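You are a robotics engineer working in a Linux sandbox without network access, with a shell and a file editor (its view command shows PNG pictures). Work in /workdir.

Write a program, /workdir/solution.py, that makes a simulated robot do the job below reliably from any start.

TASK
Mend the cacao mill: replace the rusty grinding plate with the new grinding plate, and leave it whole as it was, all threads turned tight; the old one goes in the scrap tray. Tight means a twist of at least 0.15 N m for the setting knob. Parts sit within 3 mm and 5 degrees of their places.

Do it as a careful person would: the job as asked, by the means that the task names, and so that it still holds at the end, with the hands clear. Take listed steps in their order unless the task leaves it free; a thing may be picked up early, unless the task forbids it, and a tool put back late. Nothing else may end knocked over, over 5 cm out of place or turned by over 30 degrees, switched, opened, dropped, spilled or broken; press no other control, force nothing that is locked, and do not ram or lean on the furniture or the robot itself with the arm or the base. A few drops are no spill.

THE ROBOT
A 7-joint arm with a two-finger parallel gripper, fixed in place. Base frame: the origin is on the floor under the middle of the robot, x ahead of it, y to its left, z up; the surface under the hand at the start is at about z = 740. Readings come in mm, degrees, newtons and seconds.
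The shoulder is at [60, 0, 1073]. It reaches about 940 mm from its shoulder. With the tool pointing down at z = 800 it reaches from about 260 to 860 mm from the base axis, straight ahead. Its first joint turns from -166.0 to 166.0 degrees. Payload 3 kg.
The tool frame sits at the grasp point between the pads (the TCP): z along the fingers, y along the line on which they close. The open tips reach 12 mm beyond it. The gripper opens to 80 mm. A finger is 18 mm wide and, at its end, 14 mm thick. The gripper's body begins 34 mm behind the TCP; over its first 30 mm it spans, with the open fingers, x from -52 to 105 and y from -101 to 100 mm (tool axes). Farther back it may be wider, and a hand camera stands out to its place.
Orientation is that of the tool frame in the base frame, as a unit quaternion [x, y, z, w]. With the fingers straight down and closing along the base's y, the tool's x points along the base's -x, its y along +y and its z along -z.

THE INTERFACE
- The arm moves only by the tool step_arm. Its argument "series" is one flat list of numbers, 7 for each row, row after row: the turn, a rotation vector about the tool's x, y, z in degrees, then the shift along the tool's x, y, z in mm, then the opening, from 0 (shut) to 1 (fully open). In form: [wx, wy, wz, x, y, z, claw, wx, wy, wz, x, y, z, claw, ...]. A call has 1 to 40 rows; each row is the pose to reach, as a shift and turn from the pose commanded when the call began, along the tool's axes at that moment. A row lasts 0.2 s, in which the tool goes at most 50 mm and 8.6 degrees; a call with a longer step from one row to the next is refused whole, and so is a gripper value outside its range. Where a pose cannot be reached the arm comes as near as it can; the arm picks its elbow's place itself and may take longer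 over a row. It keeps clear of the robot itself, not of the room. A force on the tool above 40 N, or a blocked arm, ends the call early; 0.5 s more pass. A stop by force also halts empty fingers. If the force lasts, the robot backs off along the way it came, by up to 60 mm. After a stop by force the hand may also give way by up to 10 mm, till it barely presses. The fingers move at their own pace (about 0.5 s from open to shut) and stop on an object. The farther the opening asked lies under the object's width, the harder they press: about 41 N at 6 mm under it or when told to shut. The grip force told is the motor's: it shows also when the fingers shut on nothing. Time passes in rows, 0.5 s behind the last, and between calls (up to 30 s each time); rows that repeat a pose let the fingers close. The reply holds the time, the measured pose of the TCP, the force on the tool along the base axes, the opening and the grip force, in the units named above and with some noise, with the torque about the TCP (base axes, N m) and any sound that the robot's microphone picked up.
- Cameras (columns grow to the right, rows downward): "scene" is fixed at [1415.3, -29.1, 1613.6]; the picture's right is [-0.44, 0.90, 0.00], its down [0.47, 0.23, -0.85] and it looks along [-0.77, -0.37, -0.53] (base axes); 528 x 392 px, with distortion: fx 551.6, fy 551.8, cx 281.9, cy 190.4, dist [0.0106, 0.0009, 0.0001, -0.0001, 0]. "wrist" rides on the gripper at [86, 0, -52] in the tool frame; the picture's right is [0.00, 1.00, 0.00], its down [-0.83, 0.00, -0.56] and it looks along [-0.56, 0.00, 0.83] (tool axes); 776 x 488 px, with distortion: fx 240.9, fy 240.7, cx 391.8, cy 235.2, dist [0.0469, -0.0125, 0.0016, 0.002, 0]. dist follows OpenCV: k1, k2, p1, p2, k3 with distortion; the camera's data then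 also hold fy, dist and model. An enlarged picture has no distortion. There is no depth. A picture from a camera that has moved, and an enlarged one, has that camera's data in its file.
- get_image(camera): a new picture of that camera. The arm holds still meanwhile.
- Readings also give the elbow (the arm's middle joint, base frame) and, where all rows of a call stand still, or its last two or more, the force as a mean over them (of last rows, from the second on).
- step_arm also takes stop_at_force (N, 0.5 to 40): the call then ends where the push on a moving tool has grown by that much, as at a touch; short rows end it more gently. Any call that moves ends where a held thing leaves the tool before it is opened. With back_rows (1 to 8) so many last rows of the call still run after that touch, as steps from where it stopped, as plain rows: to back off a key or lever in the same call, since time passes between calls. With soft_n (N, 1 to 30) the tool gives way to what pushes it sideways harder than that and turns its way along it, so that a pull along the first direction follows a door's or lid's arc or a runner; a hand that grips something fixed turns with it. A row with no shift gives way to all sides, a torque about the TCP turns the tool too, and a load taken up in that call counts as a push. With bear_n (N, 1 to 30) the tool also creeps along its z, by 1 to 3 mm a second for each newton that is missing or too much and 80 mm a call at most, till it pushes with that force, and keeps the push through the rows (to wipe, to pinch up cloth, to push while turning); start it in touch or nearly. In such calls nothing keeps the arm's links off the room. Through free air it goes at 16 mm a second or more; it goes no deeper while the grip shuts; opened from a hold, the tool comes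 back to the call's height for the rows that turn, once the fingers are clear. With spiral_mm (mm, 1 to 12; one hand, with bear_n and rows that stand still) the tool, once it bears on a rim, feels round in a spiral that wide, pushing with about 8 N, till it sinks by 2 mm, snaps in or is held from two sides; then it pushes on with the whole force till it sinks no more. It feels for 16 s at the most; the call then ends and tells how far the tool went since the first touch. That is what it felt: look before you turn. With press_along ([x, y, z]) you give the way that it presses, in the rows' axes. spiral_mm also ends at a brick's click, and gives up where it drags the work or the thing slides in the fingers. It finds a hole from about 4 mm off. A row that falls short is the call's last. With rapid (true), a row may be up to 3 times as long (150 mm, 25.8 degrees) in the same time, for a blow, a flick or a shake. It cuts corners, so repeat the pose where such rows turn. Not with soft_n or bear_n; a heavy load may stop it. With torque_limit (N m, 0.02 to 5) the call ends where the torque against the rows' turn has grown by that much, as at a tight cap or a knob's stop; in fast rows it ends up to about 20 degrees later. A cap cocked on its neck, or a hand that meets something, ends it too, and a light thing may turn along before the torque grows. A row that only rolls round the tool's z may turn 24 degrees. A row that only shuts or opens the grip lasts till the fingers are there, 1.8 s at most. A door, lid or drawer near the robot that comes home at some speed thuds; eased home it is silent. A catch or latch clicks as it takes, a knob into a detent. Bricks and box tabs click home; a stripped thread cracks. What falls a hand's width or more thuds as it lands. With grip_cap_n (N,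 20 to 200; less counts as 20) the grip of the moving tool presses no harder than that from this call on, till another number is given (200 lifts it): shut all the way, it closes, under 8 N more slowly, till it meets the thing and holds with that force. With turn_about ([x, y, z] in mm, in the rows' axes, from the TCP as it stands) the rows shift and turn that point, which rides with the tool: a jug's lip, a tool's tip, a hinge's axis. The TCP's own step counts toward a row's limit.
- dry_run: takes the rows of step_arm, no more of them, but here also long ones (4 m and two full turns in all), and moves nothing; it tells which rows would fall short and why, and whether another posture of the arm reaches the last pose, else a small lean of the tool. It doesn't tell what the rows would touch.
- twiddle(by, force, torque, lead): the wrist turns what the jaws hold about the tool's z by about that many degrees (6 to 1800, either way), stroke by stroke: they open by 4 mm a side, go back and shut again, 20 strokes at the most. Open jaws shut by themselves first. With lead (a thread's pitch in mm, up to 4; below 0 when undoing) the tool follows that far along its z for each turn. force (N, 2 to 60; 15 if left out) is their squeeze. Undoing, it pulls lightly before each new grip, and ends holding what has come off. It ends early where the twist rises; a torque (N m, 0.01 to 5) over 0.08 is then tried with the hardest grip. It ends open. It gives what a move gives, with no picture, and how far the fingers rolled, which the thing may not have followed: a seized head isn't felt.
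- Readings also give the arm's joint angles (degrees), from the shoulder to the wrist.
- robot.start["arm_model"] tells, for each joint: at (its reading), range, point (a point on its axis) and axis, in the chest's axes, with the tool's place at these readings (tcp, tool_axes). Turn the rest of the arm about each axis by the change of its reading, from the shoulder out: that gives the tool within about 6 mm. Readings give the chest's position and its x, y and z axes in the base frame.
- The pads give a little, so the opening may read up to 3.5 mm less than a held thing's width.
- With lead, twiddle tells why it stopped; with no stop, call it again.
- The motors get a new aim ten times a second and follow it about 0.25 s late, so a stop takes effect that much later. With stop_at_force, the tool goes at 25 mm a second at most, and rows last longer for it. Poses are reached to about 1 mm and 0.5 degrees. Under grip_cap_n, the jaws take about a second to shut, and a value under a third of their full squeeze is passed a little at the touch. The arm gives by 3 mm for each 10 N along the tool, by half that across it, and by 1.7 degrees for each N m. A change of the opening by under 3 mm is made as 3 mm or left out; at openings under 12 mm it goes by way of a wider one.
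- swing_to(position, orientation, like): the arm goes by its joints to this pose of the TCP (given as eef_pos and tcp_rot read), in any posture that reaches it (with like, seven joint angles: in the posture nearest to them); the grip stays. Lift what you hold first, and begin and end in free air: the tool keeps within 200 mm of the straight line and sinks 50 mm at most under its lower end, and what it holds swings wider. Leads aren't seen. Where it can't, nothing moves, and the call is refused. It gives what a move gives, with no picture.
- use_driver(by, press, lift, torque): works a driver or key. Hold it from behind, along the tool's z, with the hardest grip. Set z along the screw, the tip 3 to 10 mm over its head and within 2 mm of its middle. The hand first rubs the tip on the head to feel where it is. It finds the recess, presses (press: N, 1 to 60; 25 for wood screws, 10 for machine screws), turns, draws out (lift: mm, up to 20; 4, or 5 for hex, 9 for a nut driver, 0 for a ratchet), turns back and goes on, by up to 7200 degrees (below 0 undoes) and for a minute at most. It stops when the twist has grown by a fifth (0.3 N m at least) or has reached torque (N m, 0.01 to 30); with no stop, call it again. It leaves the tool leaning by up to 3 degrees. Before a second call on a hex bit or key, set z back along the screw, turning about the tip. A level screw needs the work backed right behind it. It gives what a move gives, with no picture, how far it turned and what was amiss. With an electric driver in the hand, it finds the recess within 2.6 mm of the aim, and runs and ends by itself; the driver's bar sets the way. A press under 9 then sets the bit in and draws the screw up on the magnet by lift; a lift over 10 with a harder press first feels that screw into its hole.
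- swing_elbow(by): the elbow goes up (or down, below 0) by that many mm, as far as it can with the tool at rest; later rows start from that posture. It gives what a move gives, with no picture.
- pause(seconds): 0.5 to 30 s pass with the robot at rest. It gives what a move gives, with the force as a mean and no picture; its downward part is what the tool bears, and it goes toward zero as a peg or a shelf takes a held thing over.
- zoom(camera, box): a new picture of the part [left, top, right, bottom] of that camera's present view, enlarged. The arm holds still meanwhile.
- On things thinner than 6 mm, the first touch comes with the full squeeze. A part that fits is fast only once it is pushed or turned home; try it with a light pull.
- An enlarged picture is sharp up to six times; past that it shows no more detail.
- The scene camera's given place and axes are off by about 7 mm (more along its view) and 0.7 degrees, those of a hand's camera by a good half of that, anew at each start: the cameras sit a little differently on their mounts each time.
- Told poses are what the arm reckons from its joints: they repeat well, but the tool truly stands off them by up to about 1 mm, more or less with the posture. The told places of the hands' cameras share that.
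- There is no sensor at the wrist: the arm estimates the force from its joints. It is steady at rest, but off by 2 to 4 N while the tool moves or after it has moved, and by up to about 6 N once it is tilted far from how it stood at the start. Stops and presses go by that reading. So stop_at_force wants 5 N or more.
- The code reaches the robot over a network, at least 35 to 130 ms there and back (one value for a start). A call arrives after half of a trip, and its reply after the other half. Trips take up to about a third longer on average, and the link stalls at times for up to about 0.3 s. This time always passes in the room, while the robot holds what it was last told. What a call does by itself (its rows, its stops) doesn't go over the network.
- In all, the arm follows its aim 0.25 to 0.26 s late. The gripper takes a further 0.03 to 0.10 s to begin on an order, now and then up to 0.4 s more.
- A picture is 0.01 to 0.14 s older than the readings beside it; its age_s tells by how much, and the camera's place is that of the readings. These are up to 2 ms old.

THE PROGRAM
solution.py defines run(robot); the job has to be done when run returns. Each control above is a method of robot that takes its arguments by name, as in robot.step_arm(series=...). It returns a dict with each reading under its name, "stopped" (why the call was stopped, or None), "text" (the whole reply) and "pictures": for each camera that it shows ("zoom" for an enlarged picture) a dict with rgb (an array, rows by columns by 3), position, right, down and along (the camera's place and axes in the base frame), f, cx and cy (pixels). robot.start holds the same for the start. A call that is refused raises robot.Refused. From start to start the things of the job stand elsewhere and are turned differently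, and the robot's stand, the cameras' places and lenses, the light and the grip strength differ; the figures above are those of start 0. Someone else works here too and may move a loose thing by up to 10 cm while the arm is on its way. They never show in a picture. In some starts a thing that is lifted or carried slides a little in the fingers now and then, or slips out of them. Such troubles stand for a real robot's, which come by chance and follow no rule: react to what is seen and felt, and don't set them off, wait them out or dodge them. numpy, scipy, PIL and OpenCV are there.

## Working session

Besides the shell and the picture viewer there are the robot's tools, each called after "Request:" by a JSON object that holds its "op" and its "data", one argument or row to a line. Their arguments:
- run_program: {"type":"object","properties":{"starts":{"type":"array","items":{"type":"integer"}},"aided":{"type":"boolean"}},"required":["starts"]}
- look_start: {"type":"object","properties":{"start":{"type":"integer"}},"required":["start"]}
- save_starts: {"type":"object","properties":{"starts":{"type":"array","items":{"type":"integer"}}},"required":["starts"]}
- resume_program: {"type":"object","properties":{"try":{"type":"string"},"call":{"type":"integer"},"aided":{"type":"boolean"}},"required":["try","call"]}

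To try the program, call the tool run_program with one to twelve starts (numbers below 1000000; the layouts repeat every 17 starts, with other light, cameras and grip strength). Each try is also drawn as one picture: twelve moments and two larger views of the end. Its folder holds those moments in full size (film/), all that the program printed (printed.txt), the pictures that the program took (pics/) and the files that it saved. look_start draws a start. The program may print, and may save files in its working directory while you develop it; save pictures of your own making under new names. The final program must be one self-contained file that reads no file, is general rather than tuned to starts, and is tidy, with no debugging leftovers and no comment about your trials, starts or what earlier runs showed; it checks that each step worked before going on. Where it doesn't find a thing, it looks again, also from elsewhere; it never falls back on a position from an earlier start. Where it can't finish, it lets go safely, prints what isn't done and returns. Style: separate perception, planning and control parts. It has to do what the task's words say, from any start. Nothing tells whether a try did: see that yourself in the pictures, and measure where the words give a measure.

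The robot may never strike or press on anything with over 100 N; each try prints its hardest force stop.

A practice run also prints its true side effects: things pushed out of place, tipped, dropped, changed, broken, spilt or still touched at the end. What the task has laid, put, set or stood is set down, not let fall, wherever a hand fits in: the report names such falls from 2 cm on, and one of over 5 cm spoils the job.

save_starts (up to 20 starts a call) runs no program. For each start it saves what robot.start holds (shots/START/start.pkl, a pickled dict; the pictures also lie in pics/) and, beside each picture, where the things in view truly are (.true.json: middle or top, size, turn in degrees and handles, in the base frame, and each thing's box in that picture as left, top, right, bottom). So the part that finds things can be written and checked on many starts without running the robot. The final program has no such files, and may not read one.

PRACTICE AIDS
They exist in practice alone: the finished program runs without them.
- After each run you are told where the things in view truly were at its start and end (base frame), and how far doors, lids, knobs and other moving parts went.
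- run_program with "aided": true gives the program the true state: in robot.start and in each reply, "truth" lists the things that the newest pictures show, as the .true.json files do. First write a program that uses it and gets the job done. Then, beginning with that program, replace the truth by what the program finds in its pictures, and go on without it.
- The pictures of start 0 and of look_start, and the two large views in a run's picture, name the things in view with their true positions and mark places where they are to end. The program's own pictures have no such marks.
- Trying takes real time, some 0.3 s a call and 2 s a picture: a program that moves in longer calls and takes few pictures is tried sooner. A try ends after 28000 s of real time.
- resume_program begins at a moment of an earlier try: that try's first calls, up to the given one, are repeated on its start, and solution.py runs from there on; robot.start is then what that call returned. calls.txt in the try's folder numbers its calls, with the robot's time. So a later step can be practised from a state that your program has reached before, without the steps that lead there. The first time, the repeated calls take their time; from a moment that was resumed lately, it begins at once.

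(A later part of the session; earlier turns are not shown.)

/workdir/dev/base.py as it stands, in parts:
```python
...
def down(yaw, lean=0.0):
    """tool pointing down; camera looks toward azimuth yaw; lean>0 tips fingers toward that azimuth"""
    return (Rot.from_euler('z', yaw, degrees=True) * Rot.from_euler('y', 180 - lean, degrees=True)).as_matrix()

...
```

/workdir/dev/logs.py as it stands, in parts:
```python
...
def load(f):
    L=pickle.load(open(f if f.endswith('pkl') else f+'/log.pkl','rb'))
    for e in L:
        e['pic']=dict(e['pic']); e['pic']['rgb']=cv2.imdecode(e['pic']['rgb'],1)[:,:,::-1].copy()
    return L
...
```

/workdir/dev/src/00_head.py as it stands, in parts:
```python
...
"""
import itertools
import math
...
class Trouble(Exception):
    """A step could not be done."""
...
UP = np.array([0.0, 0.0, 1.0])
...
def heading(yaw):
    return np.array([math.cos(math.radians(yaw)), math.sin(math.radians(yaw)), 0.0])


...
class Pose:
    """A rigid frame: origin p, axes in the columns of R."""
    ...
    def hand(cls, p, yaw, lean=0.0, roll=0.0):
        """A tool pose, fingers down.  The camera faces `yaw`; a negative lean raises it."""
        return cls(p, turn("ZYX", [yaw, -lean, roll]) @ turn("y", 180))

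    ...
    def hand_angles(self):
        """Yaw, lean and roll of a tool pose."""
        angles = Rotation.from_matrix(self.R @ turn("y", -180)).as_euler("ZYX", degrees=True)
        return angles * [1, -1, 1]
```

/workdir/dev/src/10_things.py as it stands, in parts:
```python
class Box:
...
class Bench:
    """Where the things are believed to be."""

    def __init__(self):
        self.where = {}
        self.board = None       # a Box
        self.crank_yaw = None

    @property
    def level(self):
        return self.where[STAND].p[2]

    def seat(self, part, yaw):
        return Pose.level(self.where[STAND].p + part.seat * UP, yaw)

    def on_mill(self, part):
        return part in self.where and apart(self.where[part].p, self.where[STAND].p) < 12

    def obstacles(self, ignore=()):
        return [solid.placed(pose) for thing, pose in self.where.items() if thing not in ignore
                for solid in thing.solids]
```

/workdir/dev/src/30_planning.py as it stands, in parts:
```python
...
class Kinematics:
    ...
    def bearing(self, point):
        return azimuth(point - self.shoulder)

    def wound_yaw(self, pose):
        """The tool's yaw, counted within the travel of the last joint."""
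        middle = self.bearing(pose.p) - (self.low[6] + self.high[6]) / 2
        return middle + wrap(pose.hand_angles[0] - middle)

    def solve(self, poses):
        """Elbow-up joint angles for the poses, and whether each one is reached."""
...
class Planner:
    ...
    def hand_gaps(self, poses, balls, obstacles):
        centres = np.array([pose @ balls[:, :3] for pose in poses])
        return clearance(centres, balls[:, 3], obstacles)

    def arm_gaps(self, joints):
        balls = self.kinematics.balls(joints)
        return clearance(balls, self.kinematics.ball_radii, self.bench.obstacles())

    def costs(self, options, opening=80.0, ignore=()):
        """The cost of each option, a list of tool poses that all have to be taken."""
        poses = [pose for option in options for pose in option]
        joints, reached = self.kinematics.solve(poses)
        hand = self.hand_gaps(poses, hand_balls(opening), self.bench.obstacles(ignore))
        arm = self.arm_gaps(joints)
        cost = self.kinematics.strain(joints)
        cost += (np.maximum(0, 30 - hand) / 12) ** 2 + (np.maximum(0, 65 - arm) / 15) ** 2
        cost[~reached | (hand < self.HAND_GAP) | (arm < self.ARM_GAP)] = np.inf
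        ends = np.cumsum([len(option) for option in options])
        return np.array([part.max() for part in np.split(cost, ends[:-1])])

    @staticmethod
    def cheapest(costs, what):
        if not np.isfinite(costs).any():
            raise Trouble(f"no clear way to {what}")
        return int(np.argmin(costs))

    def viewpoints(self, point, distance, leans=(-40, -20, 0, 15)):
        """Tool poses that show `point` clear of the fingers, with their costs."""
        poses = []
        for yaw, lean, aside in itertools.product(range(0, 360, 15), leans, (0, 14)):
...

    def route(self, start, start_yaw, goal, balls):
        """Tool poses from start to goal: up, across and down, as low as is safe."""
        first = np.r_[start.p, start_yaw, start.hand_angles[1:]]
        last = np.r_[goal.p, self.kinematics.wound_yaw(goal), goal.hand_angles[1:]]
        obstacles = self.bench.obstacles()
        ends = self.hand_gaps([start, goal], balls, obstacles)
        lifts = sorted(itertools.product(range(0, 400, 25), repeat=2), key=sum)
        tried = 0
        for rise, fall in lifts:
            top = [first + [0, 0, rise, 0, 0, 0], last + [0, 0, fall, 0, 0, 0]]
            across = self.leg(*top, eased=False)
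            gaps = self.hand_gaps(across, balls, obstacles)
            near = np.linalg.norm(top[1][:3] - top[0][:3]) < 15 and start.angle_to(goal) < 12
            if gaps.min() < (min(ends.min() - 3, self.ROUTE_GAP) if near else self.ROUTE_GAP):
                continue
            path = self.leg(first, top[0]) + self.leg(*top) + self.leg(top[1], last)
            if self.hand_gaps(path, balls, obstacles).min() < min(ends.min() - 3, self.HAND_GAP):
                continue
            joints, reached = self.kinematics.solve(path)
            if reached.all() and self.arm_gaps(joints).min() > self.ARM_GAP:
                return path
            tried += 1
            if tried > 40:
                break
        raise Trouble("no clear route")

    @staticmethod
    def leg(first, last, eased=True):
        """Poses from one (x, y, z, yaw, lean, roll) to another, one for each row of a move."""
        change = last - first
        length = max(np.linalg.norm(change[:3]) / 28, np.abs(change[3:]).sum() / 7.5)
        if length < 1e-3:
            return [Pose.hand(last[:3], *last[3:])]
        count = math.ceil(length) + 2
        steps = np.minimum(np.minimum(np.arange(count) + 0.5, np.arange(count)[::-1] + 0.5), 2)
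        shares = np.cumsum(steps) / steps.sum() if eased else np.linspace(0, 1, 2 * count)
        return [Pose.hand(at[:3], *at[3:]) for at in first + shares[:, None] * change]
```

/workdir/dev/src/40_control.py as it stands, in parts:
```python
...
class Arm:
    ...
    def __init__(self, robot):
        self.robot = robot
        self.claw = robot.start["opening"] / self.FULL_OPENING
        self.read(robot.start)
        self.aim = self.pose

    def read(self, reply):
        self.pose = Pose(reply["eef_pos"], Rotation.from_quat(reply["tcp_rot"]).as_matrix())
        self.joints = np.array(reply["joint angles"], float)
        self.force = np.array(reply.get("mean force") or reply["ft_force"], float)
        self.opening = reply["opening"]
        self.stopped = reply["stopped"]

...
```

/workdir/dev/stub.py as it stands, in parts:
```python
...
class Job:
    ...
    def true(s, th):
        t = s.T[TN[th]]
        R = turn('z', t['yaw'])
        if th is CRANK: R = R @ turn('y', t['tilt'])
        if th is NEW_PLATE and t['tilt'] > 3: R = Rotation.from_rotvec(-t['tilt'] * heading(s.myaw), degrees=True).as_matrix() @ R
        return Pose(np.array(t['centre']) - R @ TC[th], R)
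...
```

View /tmp/a.png

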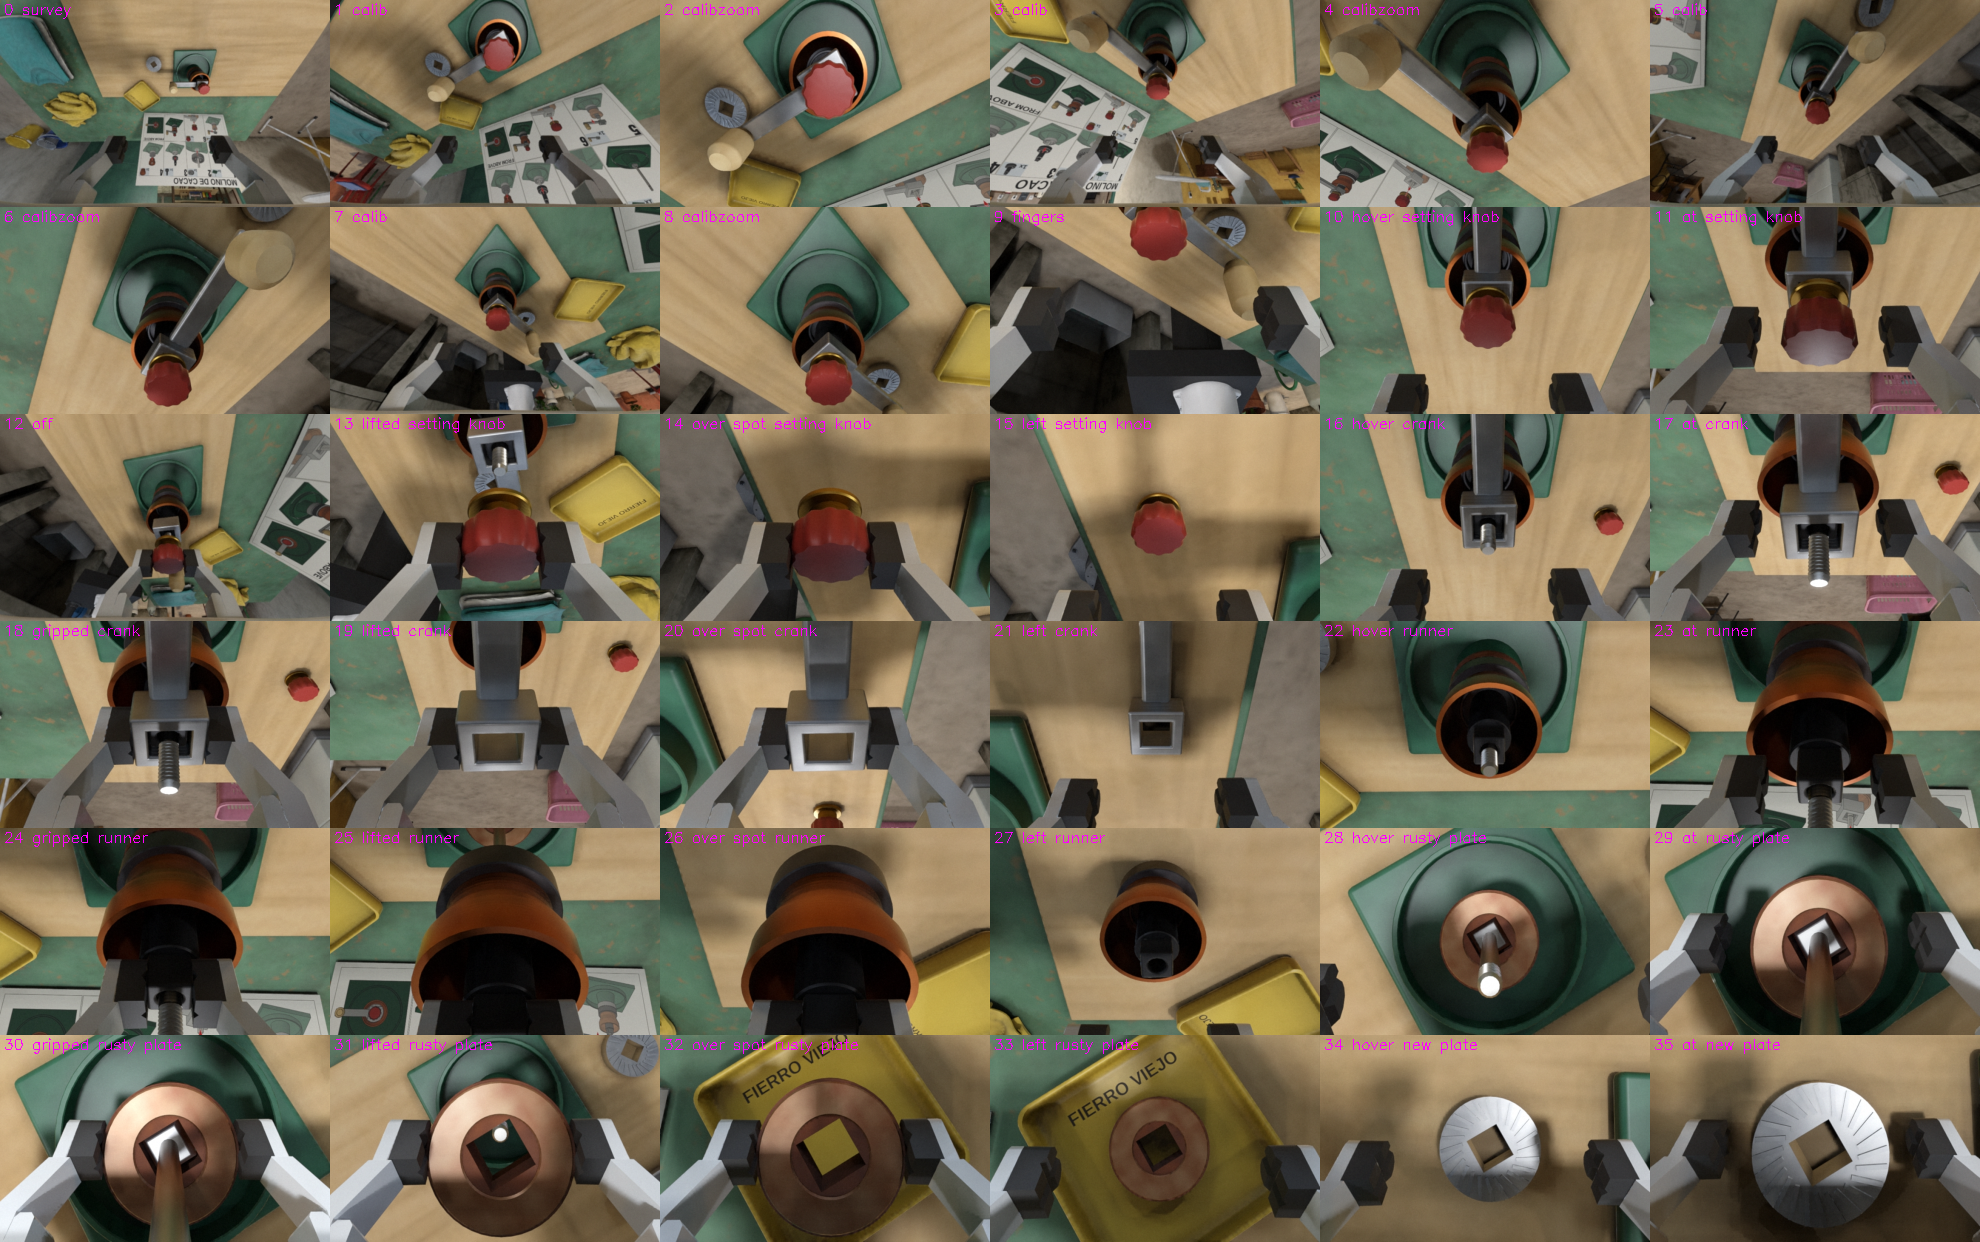

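View /tmp/b.png

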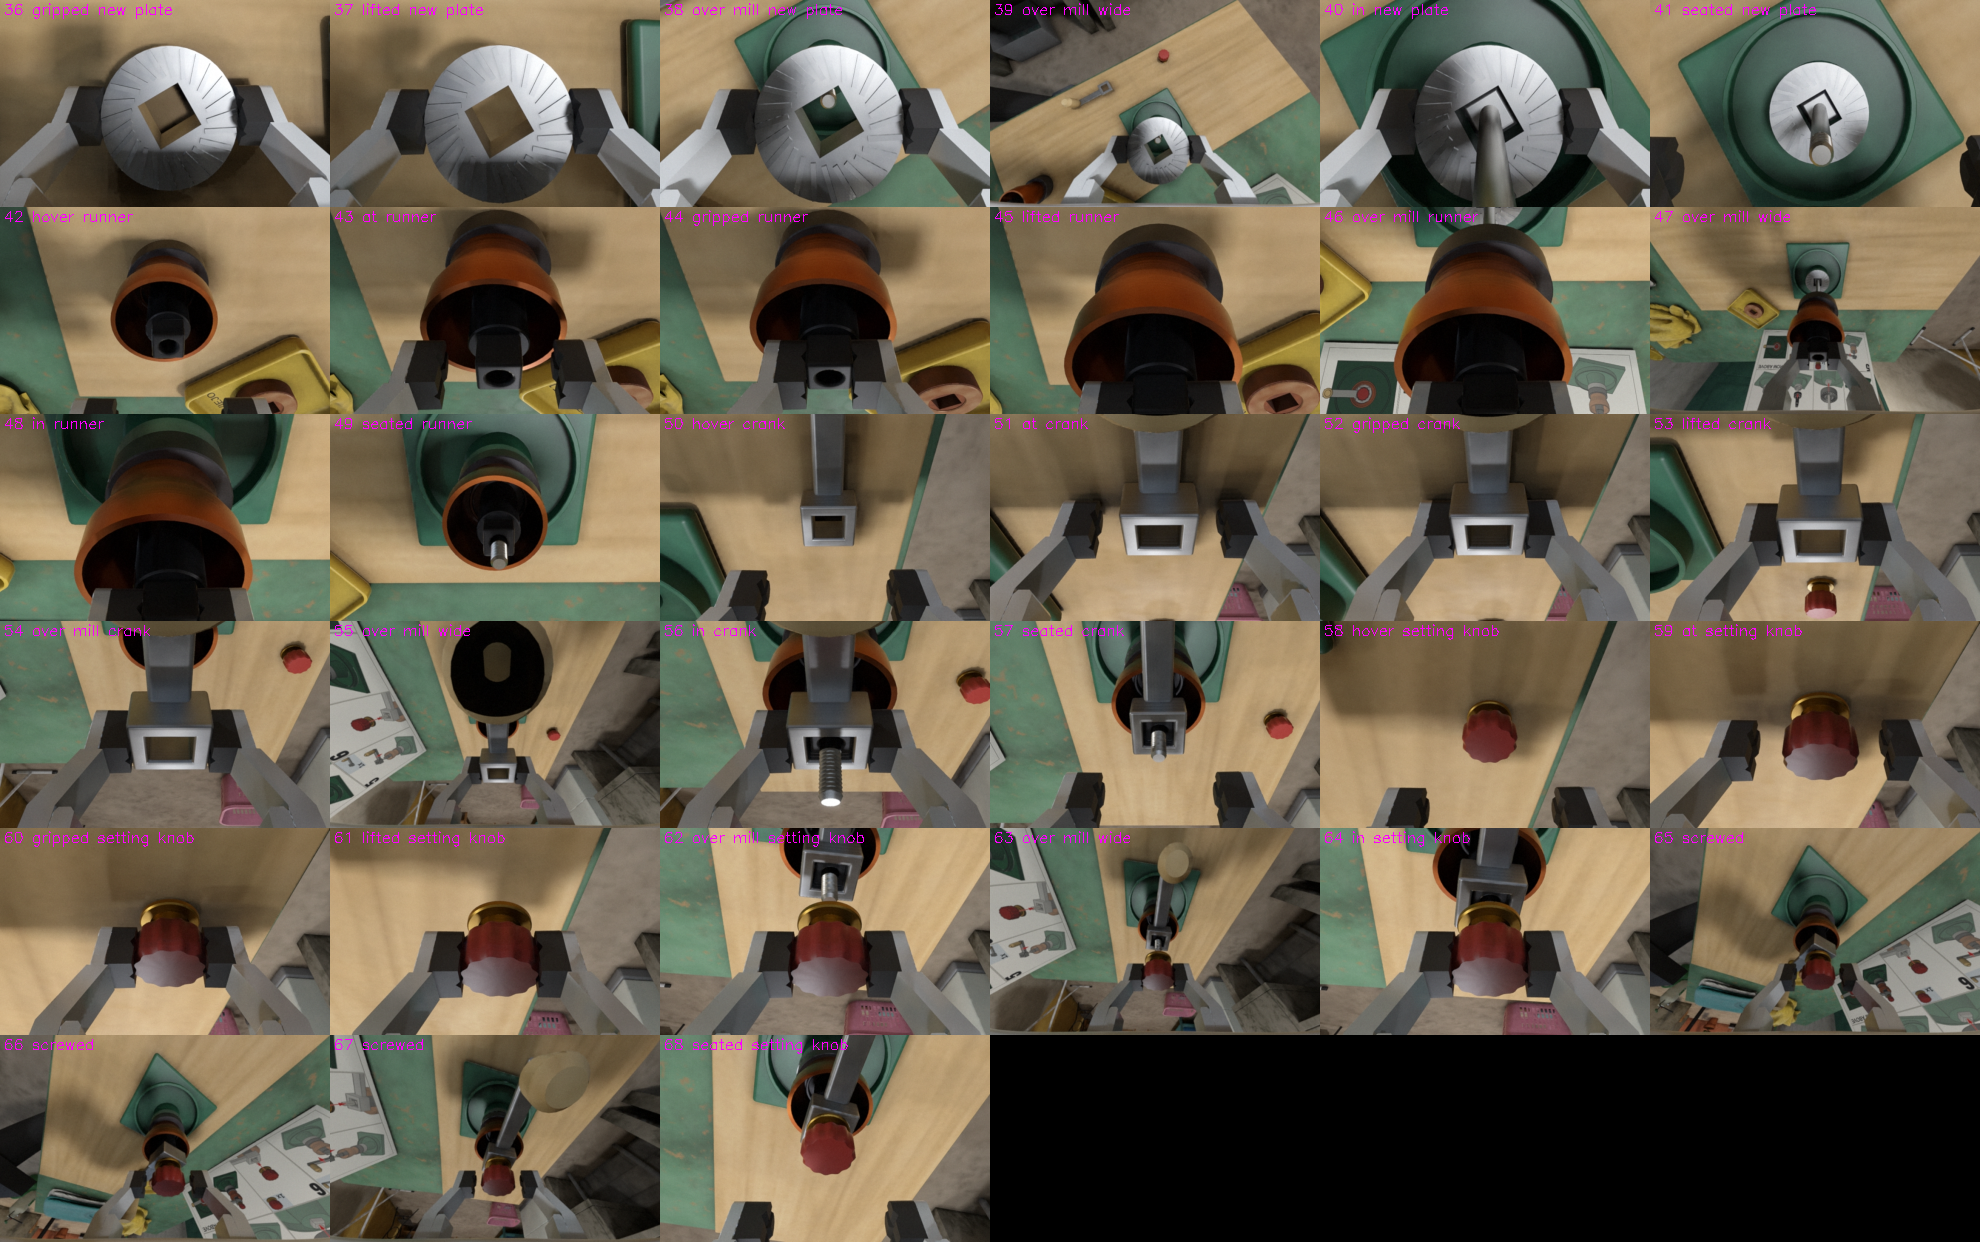

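```bash
cd /workdir; python - <<'E'
import re
p='dev/src/30_planning.py'; s=open(p).read()
i=s.index('    def route(self'); j=s.index('    @staticmethod\n    def leg(')
s=s[:i]+'''    def route(self, start, start_yaw, goal, balls):
        """Tool poses along the shortest clear way: up, across (round a corner if need be), down."""
        first = np.r_[start.p, start_yaw, start.hand_angles[1:]]
        last = np.r_[goal.p, self.kinematics.wound_yaw(goal), goal.hand_angles[1:]]
        obstacles = self.bench.obstacles() + [self.bench.table]
        end_gaps = np.minimum(self.hand_gaps([start, goal], balls, obstacles) - 2, self.HAND_GAP + 4)

        @functools.cache
        def clear(a, b):
            steps = np.linspace(a, b, 2 + int(self.rows(np.subtract(b, a)) * 2))
            poses = [Pose.hand(step[:3], *step[3:]) for step in steps]
            wanted = self.ROUTE_GAP
            for end, gap in zip((first, last), end_gaps):
                away = np.hypot(*(steps - end)[:, :2].T) + np.abs(steps - end)[:, 3:].sum(axis=1)
                wanted = np.minimum(wanted, gap + 0.15 * away)
            if (self.hand_gaps(poses, balls, obstacles) < wanted).any():
                return False
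            joints, reached = self.kinematics.solve(poses[::-2])
            smooth = np.abs(np.diff(joints, axis=0)).max(initial=0) < 30
            return smooth and reached.all() and self.arm_gaps(joints).min() > self.ARM_GAP

        up = np.r_[UP, 0, 0, 0]
        middle = (first + last) / 2
        outward = np.r_[heading(self.kinematics.bearing(middle[:3])), 0, 0, 0]
        corners = [[]] + [[middle * [1, 1, 1, 1, lean, 1] + rise * up + out * outward]
                          for rise in (0, 60, 120, 200, 300) for out in (0, -70, -150, 70)
                          for lean in (1, 0)]
        lifts = (0, 20, 45, 80, 120, 170, 230)
        ways = [np.array([first, first + rise * up, *corner, last + fall * up, last])
                for corner in corners for rise in lifts for fall in lifts]
        ways.sort(key=lambda way: sum(map(self.rows, np.diff(way, axis=0))) + 4 * len(way))
        for way in ways:
            legs = [(tuple(a), tuple(b)) for a, b in zip(way, way[1:]) if (a != b).any()]
            if all(clear(a, b) for a, b in legs):
                return [pose for a, b in legs for pose in self.leg(np.array(a), np.array(b))]
        raise Trouble("no clear route")

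    @staticmethod
    def rows(change):
        """How many rows a change of (x, y, z, yaw, lean, roll) takes at travelling speed."""
        return max(np.linalg.norm(change[:3]) / 28, np.abs(change[3:]).sum() / 7.5)

    def leg(self, first, last):
        """Poses from one (x, y, z, yaw, lean, roll) to another, easing in and out."""
        count = math.ceil(self.rows(last - first)) + 2
        steps = np.minimum(np.minimum(np.arange(count) + 0.5, np.arange(count)[::-1] + 0.5), 2)
        shares = np.cumsum(steps) / steps.sum()
        return [Pose.hand(at[:3], *at[3:]) for at in first + shares[:, None] * (last - first)]


'''
s=s.replace("(np.maximum(0, 65 - arm) / 15) ** 2","(np.maximum(0, 45 - arm) / 12) ** 2")
open(p,'w').write(s)
p='dev/src/00_head.py'; s=open(p).read(); s=s.replace("import itertools","import functools\nimport itertools"); open(p,'w').write(s)
p='dev/src/10_things.py'; s=open(p).read()
s=s.replace('''    def seat(self''','''    @property
    def table(self):
        return Box((-2e3, -2e3, 0), (2e3, 2e3, self.level))

    def seat(self''')
open(p,'w').write(s)
p='dev/src/40_control.py'; s=open(p).read()
s=s.replace('self.claw = robot.start["opening"] / self.FULL_OPENING','self.claw = 1.0'); open(p,'w').write(s)
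E
python - <<'E'
import json,glob,pickle,numpy as np
for i in range(17):
    T={}
    for f in glob.glob(f'/workdir/shots/{i}/pics/*.true.json'):
        for t in json.load(open(f))['things']: T[t['name']]=t
    m=T['mill runner']; l=T.get('leaflet')
    print(i,m['centre'],m['yaw'],l and (l['centre'],l['size'],l['yaw'],l['tilt']),sorted(set(T)-{'mill runner','leaflet','copper hopper','mill crank','setting knob','rusty grinding plate','scrap','scrap tray','grinding plate'}), 'grinding plate' in T)
E
sed -n 1,60p runs/010_start4/printed.txt | cut -c1-200
```

```text
0 [605.0, -467.0, 851.0] -180.0 None ['folded teal t-shirt', 'folded white t-shirt'] True
1 [783.0, 95.0, 851.0] 90.0 ([469.0, 210.0, 873.0], [420.0, 193.0, 265.0], 91.0, 0) [] True
2 [645.0, 369.0, 851.0] -45.0 None [] True
3 [793.0, 133.0, 851.0] -135.0 None ['folded teal t-shirt', 'folded white t-shirt'] True
4 [793.0, 133.0, 851.0] -135.0 None [] True
5 [517.0, 655.0, 851.0] -90.0 None [] True
6 [699.0, 409.0, 851.0] 135.0 ([479.0, 147.0, 873.0], [420.0, 193.0, 265.0], 143.0, 0) [] True
7 [503.0, 581.0, 851.0] -45.0 None [] True
8 [150.0, 652.0, 851.0] -45.0 None ['folded teal t-shirt', 'folded white t-shirt'] True
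9 [793.0, 133.0, 851.0] -135.0 None ['folded teal t-shirt', 'folded white t-shirt'] True
10 [717.0, 305.0, 851.0] -90.0 None [] True
11 [705.0, -467.0, 851.0] -180.0 None ['folded teal t-shirt', 'folded white t-shirt', 'yellow t-shirt'] True
12 [8.0, 723.0, 851.0] -45.0 None [] True
13 [605.0, -467.0, 851.0] -180.0 None [] True
14 [758.0, 98.0, 851.0] -135.0 None [] True
15 [705.0, -467.0, 851.0] 180.0 None [] True
16 [829.0, 98.0, 851.0] -135.0 None [] True
   3.6 survey tcp [ 689.1   95.5 1108.8] [-44.9  -0.    0.1] q [ 18  14 -11  94   3  72  52] F [-1.3  0.9  2. ] o 80.0 gap 285
   6.8 calib tcp [809.9  67.9 969.5] [-75.2   0.1  -0.2] q [ 14  45 -14  68  10  69  76] F [-1.1  0.6  0.7] o 80.0 gap 152
  11.4 calib tcp [802.1 132.9 979.6] [ 0.  14.8 -0.2] q [12 34 -2 87 -3 44 12] F [-1.1 -0.1  2. ] o 80.0 gap 152
  15.7 calib tcp [793.6 135.3 956.2] [75.2  0.2 -0.1] q [  2  43  13  72 -10  66 -60] F [-0.7  1.8  2.3] o 80.0 gap 134
  20.5 calib tcp [790.2 133.  956.8] [179.9  -0.2  -0. ] q [ -10   46   30   73  -23   67 -159] F [-1.7  1.2  1.2] o 80.0 gap 133
cost 2.027090747701436
 107.2 twiddle None -891.0 tcp [793.4 133.4 917.5] [-144.4   -0.3    0.8] q [ -13   50   34   74  -29   64 -192] F [-1.2  0.1  0.7] o 44.3 gap 95
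 181.1 twiddle None -900.0 tcp [793.2 132.8 921.1] [-144.4   -0.6   -0.5] q [ -13   50   35   74  -28   64 -192] F [-1.2  1.5  1.1] o 44.3 gap 98
   !! 224.9 it has come off its thread and is still held []
 224.9 twiddle it has come off its thread and is still held -540.0 tcp [792.6 132.4 927.8] [-144.    -0.3   -0.3] q [ -13   50   35   73  -28   65 -193] F [-1.1  0.6  0.9] o 28.4 gap 104
 226.3 gripped setting knob tcp [792.6 132.4 927.7] [-144.    -0.3   -0.3] q [ -13   50   35   73  -28   65 -193] F [-1.   0.6  0.9] o 28.2 gap 104
       held lifted setting knob err [ 0.  -0.2  0.1] yaw 0 tilt 2 0.1
park cost 2.630922473620183 [-110. -155.    0.]
       held over spot setting knob err [ 0.2 -0.4 -0.2] yaw 0 tilt 2 0.0
 236.6 down False 0.4 tcp [760.9 319.9 775.1] [-144.    -0.3   -0.3] q [   7   69   30   60  -33   59 -179] F [-0.4  2.   2.9] o 28.2 gap 81
       placed err [ 0.8 -0.4  0. ] 0
cost 1.0000000049593536
 256.4 gripped crank tcp [793.  132.9 890.1] [45.   0.  -0.3] q [  7  47   5  75  -4  58 -33] F [-1.2  0.9  1.4] o 29.6 gap 76
       held lifted crank err [ 0.7 -1.1 -0.5] yaw 0 tilt 5 5.2
park cost 1.6852614581750405 [  70. -155.    0.]
       held over spot crank err [ 0.2 -0.4 -0.8] yaw 0 tilt 1 0.2
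 267.9 down False 0.9 tcp [634.7 193.1 765.5] [45.1 -4.8 -0.2] q [ 14  40   5 109  -9  36 -20] F [-2.1  0.6  1.4] o 29.6 gap 86
       placed err [ 1.  -0.2  0. ] 0
cost 9.038916401903671e-10
 284.0 gripped runner tcp [793.2 132.8 888.8] [-45.2  -0.1  -0.3] q [17 48 -9 74  8 59 52] F [-0.2  0.6  1.4] o 15.8 gap 74
       held lifted runner err [ 0.8 -0.6 -0.6] yaw 0 tilt 0 0.2
park cost 1.5925150260852816 [310. -15.   0.]
       held over spot runner err [ 0.6 -0.2 -0.4] yaw 0 tilt 0 0.2
 297.2 down False 0.6 tcp [563.4 -75.7 826.9] [-45.2  -0.1  -0.3] q [  6  20 -13 135  10  26  30] F [-0.3  0.9 -0.7] o 15.8 gap 174
       placed err [-0.2 -0.4 -0.5] 0
cost 2.426550432003002
 320.1 gripped rusty plate tcp [792.7 132.8 815.1] [104.9 -42.4  -0.1] q [ 20  59  -2  69 -46  65 -61] F [-1.8  1.6  3.5] o 55.1 gap 42
       held lifted rusty plate err [-0.5 -0.7  0. ] yaw 0 tilt 0 0.0
tray cost 0.5806738845541083
       held over spot rusty plate err [-0.1  0.1  0.3] yaw 1 tilt 0 0.1
 334.0 down False -0.1 tcp [ 726.2 -100.5  773. ] [ 50. -42.   0.] q [  5  65  -8  61 -24  83 -41] F [-1.1  2.1  0.8] o 55.1 gap 59
       placed err [0. 0. 0.] 0
cost 5.3788359491445
 351.9 gripped new plate tcp [668.2  46.7 769.1] [-41.7 -42.    0.2] q [-2 56 -2 78 26 82 26] F [-1.2  0.7 -0.4] o 55.2 gap 54
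       held lifted new plate err [ 0.4 -0.7  0.4] yaw 0 tilt 0 0.4
       held over mill new plate err [-0.3 -1.1  0. ] yaw 0 tilt 0 0.2
 376.0 inserted new plate False 0.1 tcp [793.4 131.2 815.2] [-75.1 -41.9   0.2] q [ 0 64  1 59 41 74 58] F [-0.8  0.5  0.8] o 55.2 gap 43
       held in new plate err [-0.1 -0.9 -0.1] yaw 0 tilt 0 0.0
       seated err [ 0. -1.  0.] 0 0
cost 0.06326243416450175
 394.4 gripped runner tcp [563.1 -76.5 827.4] [-44.    0.1  -0.1] q [  4  19 -12 135   8  26  29] F [-2.4  1.1  0.3] o 15.8 gap 94
       held lifted runner err [-0.2 -0.8 -0.8] yaw 0 tilt 0 0.1
       held over mill runner err [-0.1  0.1 -0.2] yaw 0 tilt 0 0.3
 417.6 inserted runner False 0.3 tcp [793.1 133.1 889.2] [-45.   -0.   -0.3] q [15 47 -6 75  5 59 53] F [-1.6  1.3 -1.8] o 15.8 gap 75
       held in runner err [ 0.2 -0.6  0.2] yaw 0 tilt 0 0.3
       seated err [ 0.   0.  -0.5] 0 0
cost 1.0000000299446965
 436.5 gripped crank tcp [634.8 192.8 765.9] [44.8  0.2 -0.2] q [ 10  39   8 113 -11  29 -19] F [-0.6  0.8  1.1] o 29.6 gap 80
       held lifted crank err [ 0.3 -0.9 -0.2] yaw 0 tilt 0 0.0
       held over mill crank err [ 0.  -0.2 -0.1] yaw 0 tilt 0 0.0
 453.2 inserted crank True -1.2 tcp [793.2 132.9 889.7] [44.8  0.2 -0.2] q [  4  47   8  75  -7  58 -31] F [-1.2  1.2  4.1] o 29.6 gap 75
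       held in crank err [-0.4 -0.1  0.2] yaw 0 tilt 0 0.0
       seated err [1.2 0.2 0.5] 0 5
cost 2.1274036058971753
 469.8 gripped setting knob tcp [761.9 319.9 772.6] [52.   0.2 -0.2] q [ 19  65  10  60 -11  55 -23] F [-0.5  0.5  1.6] o 27.1 gap 91
```

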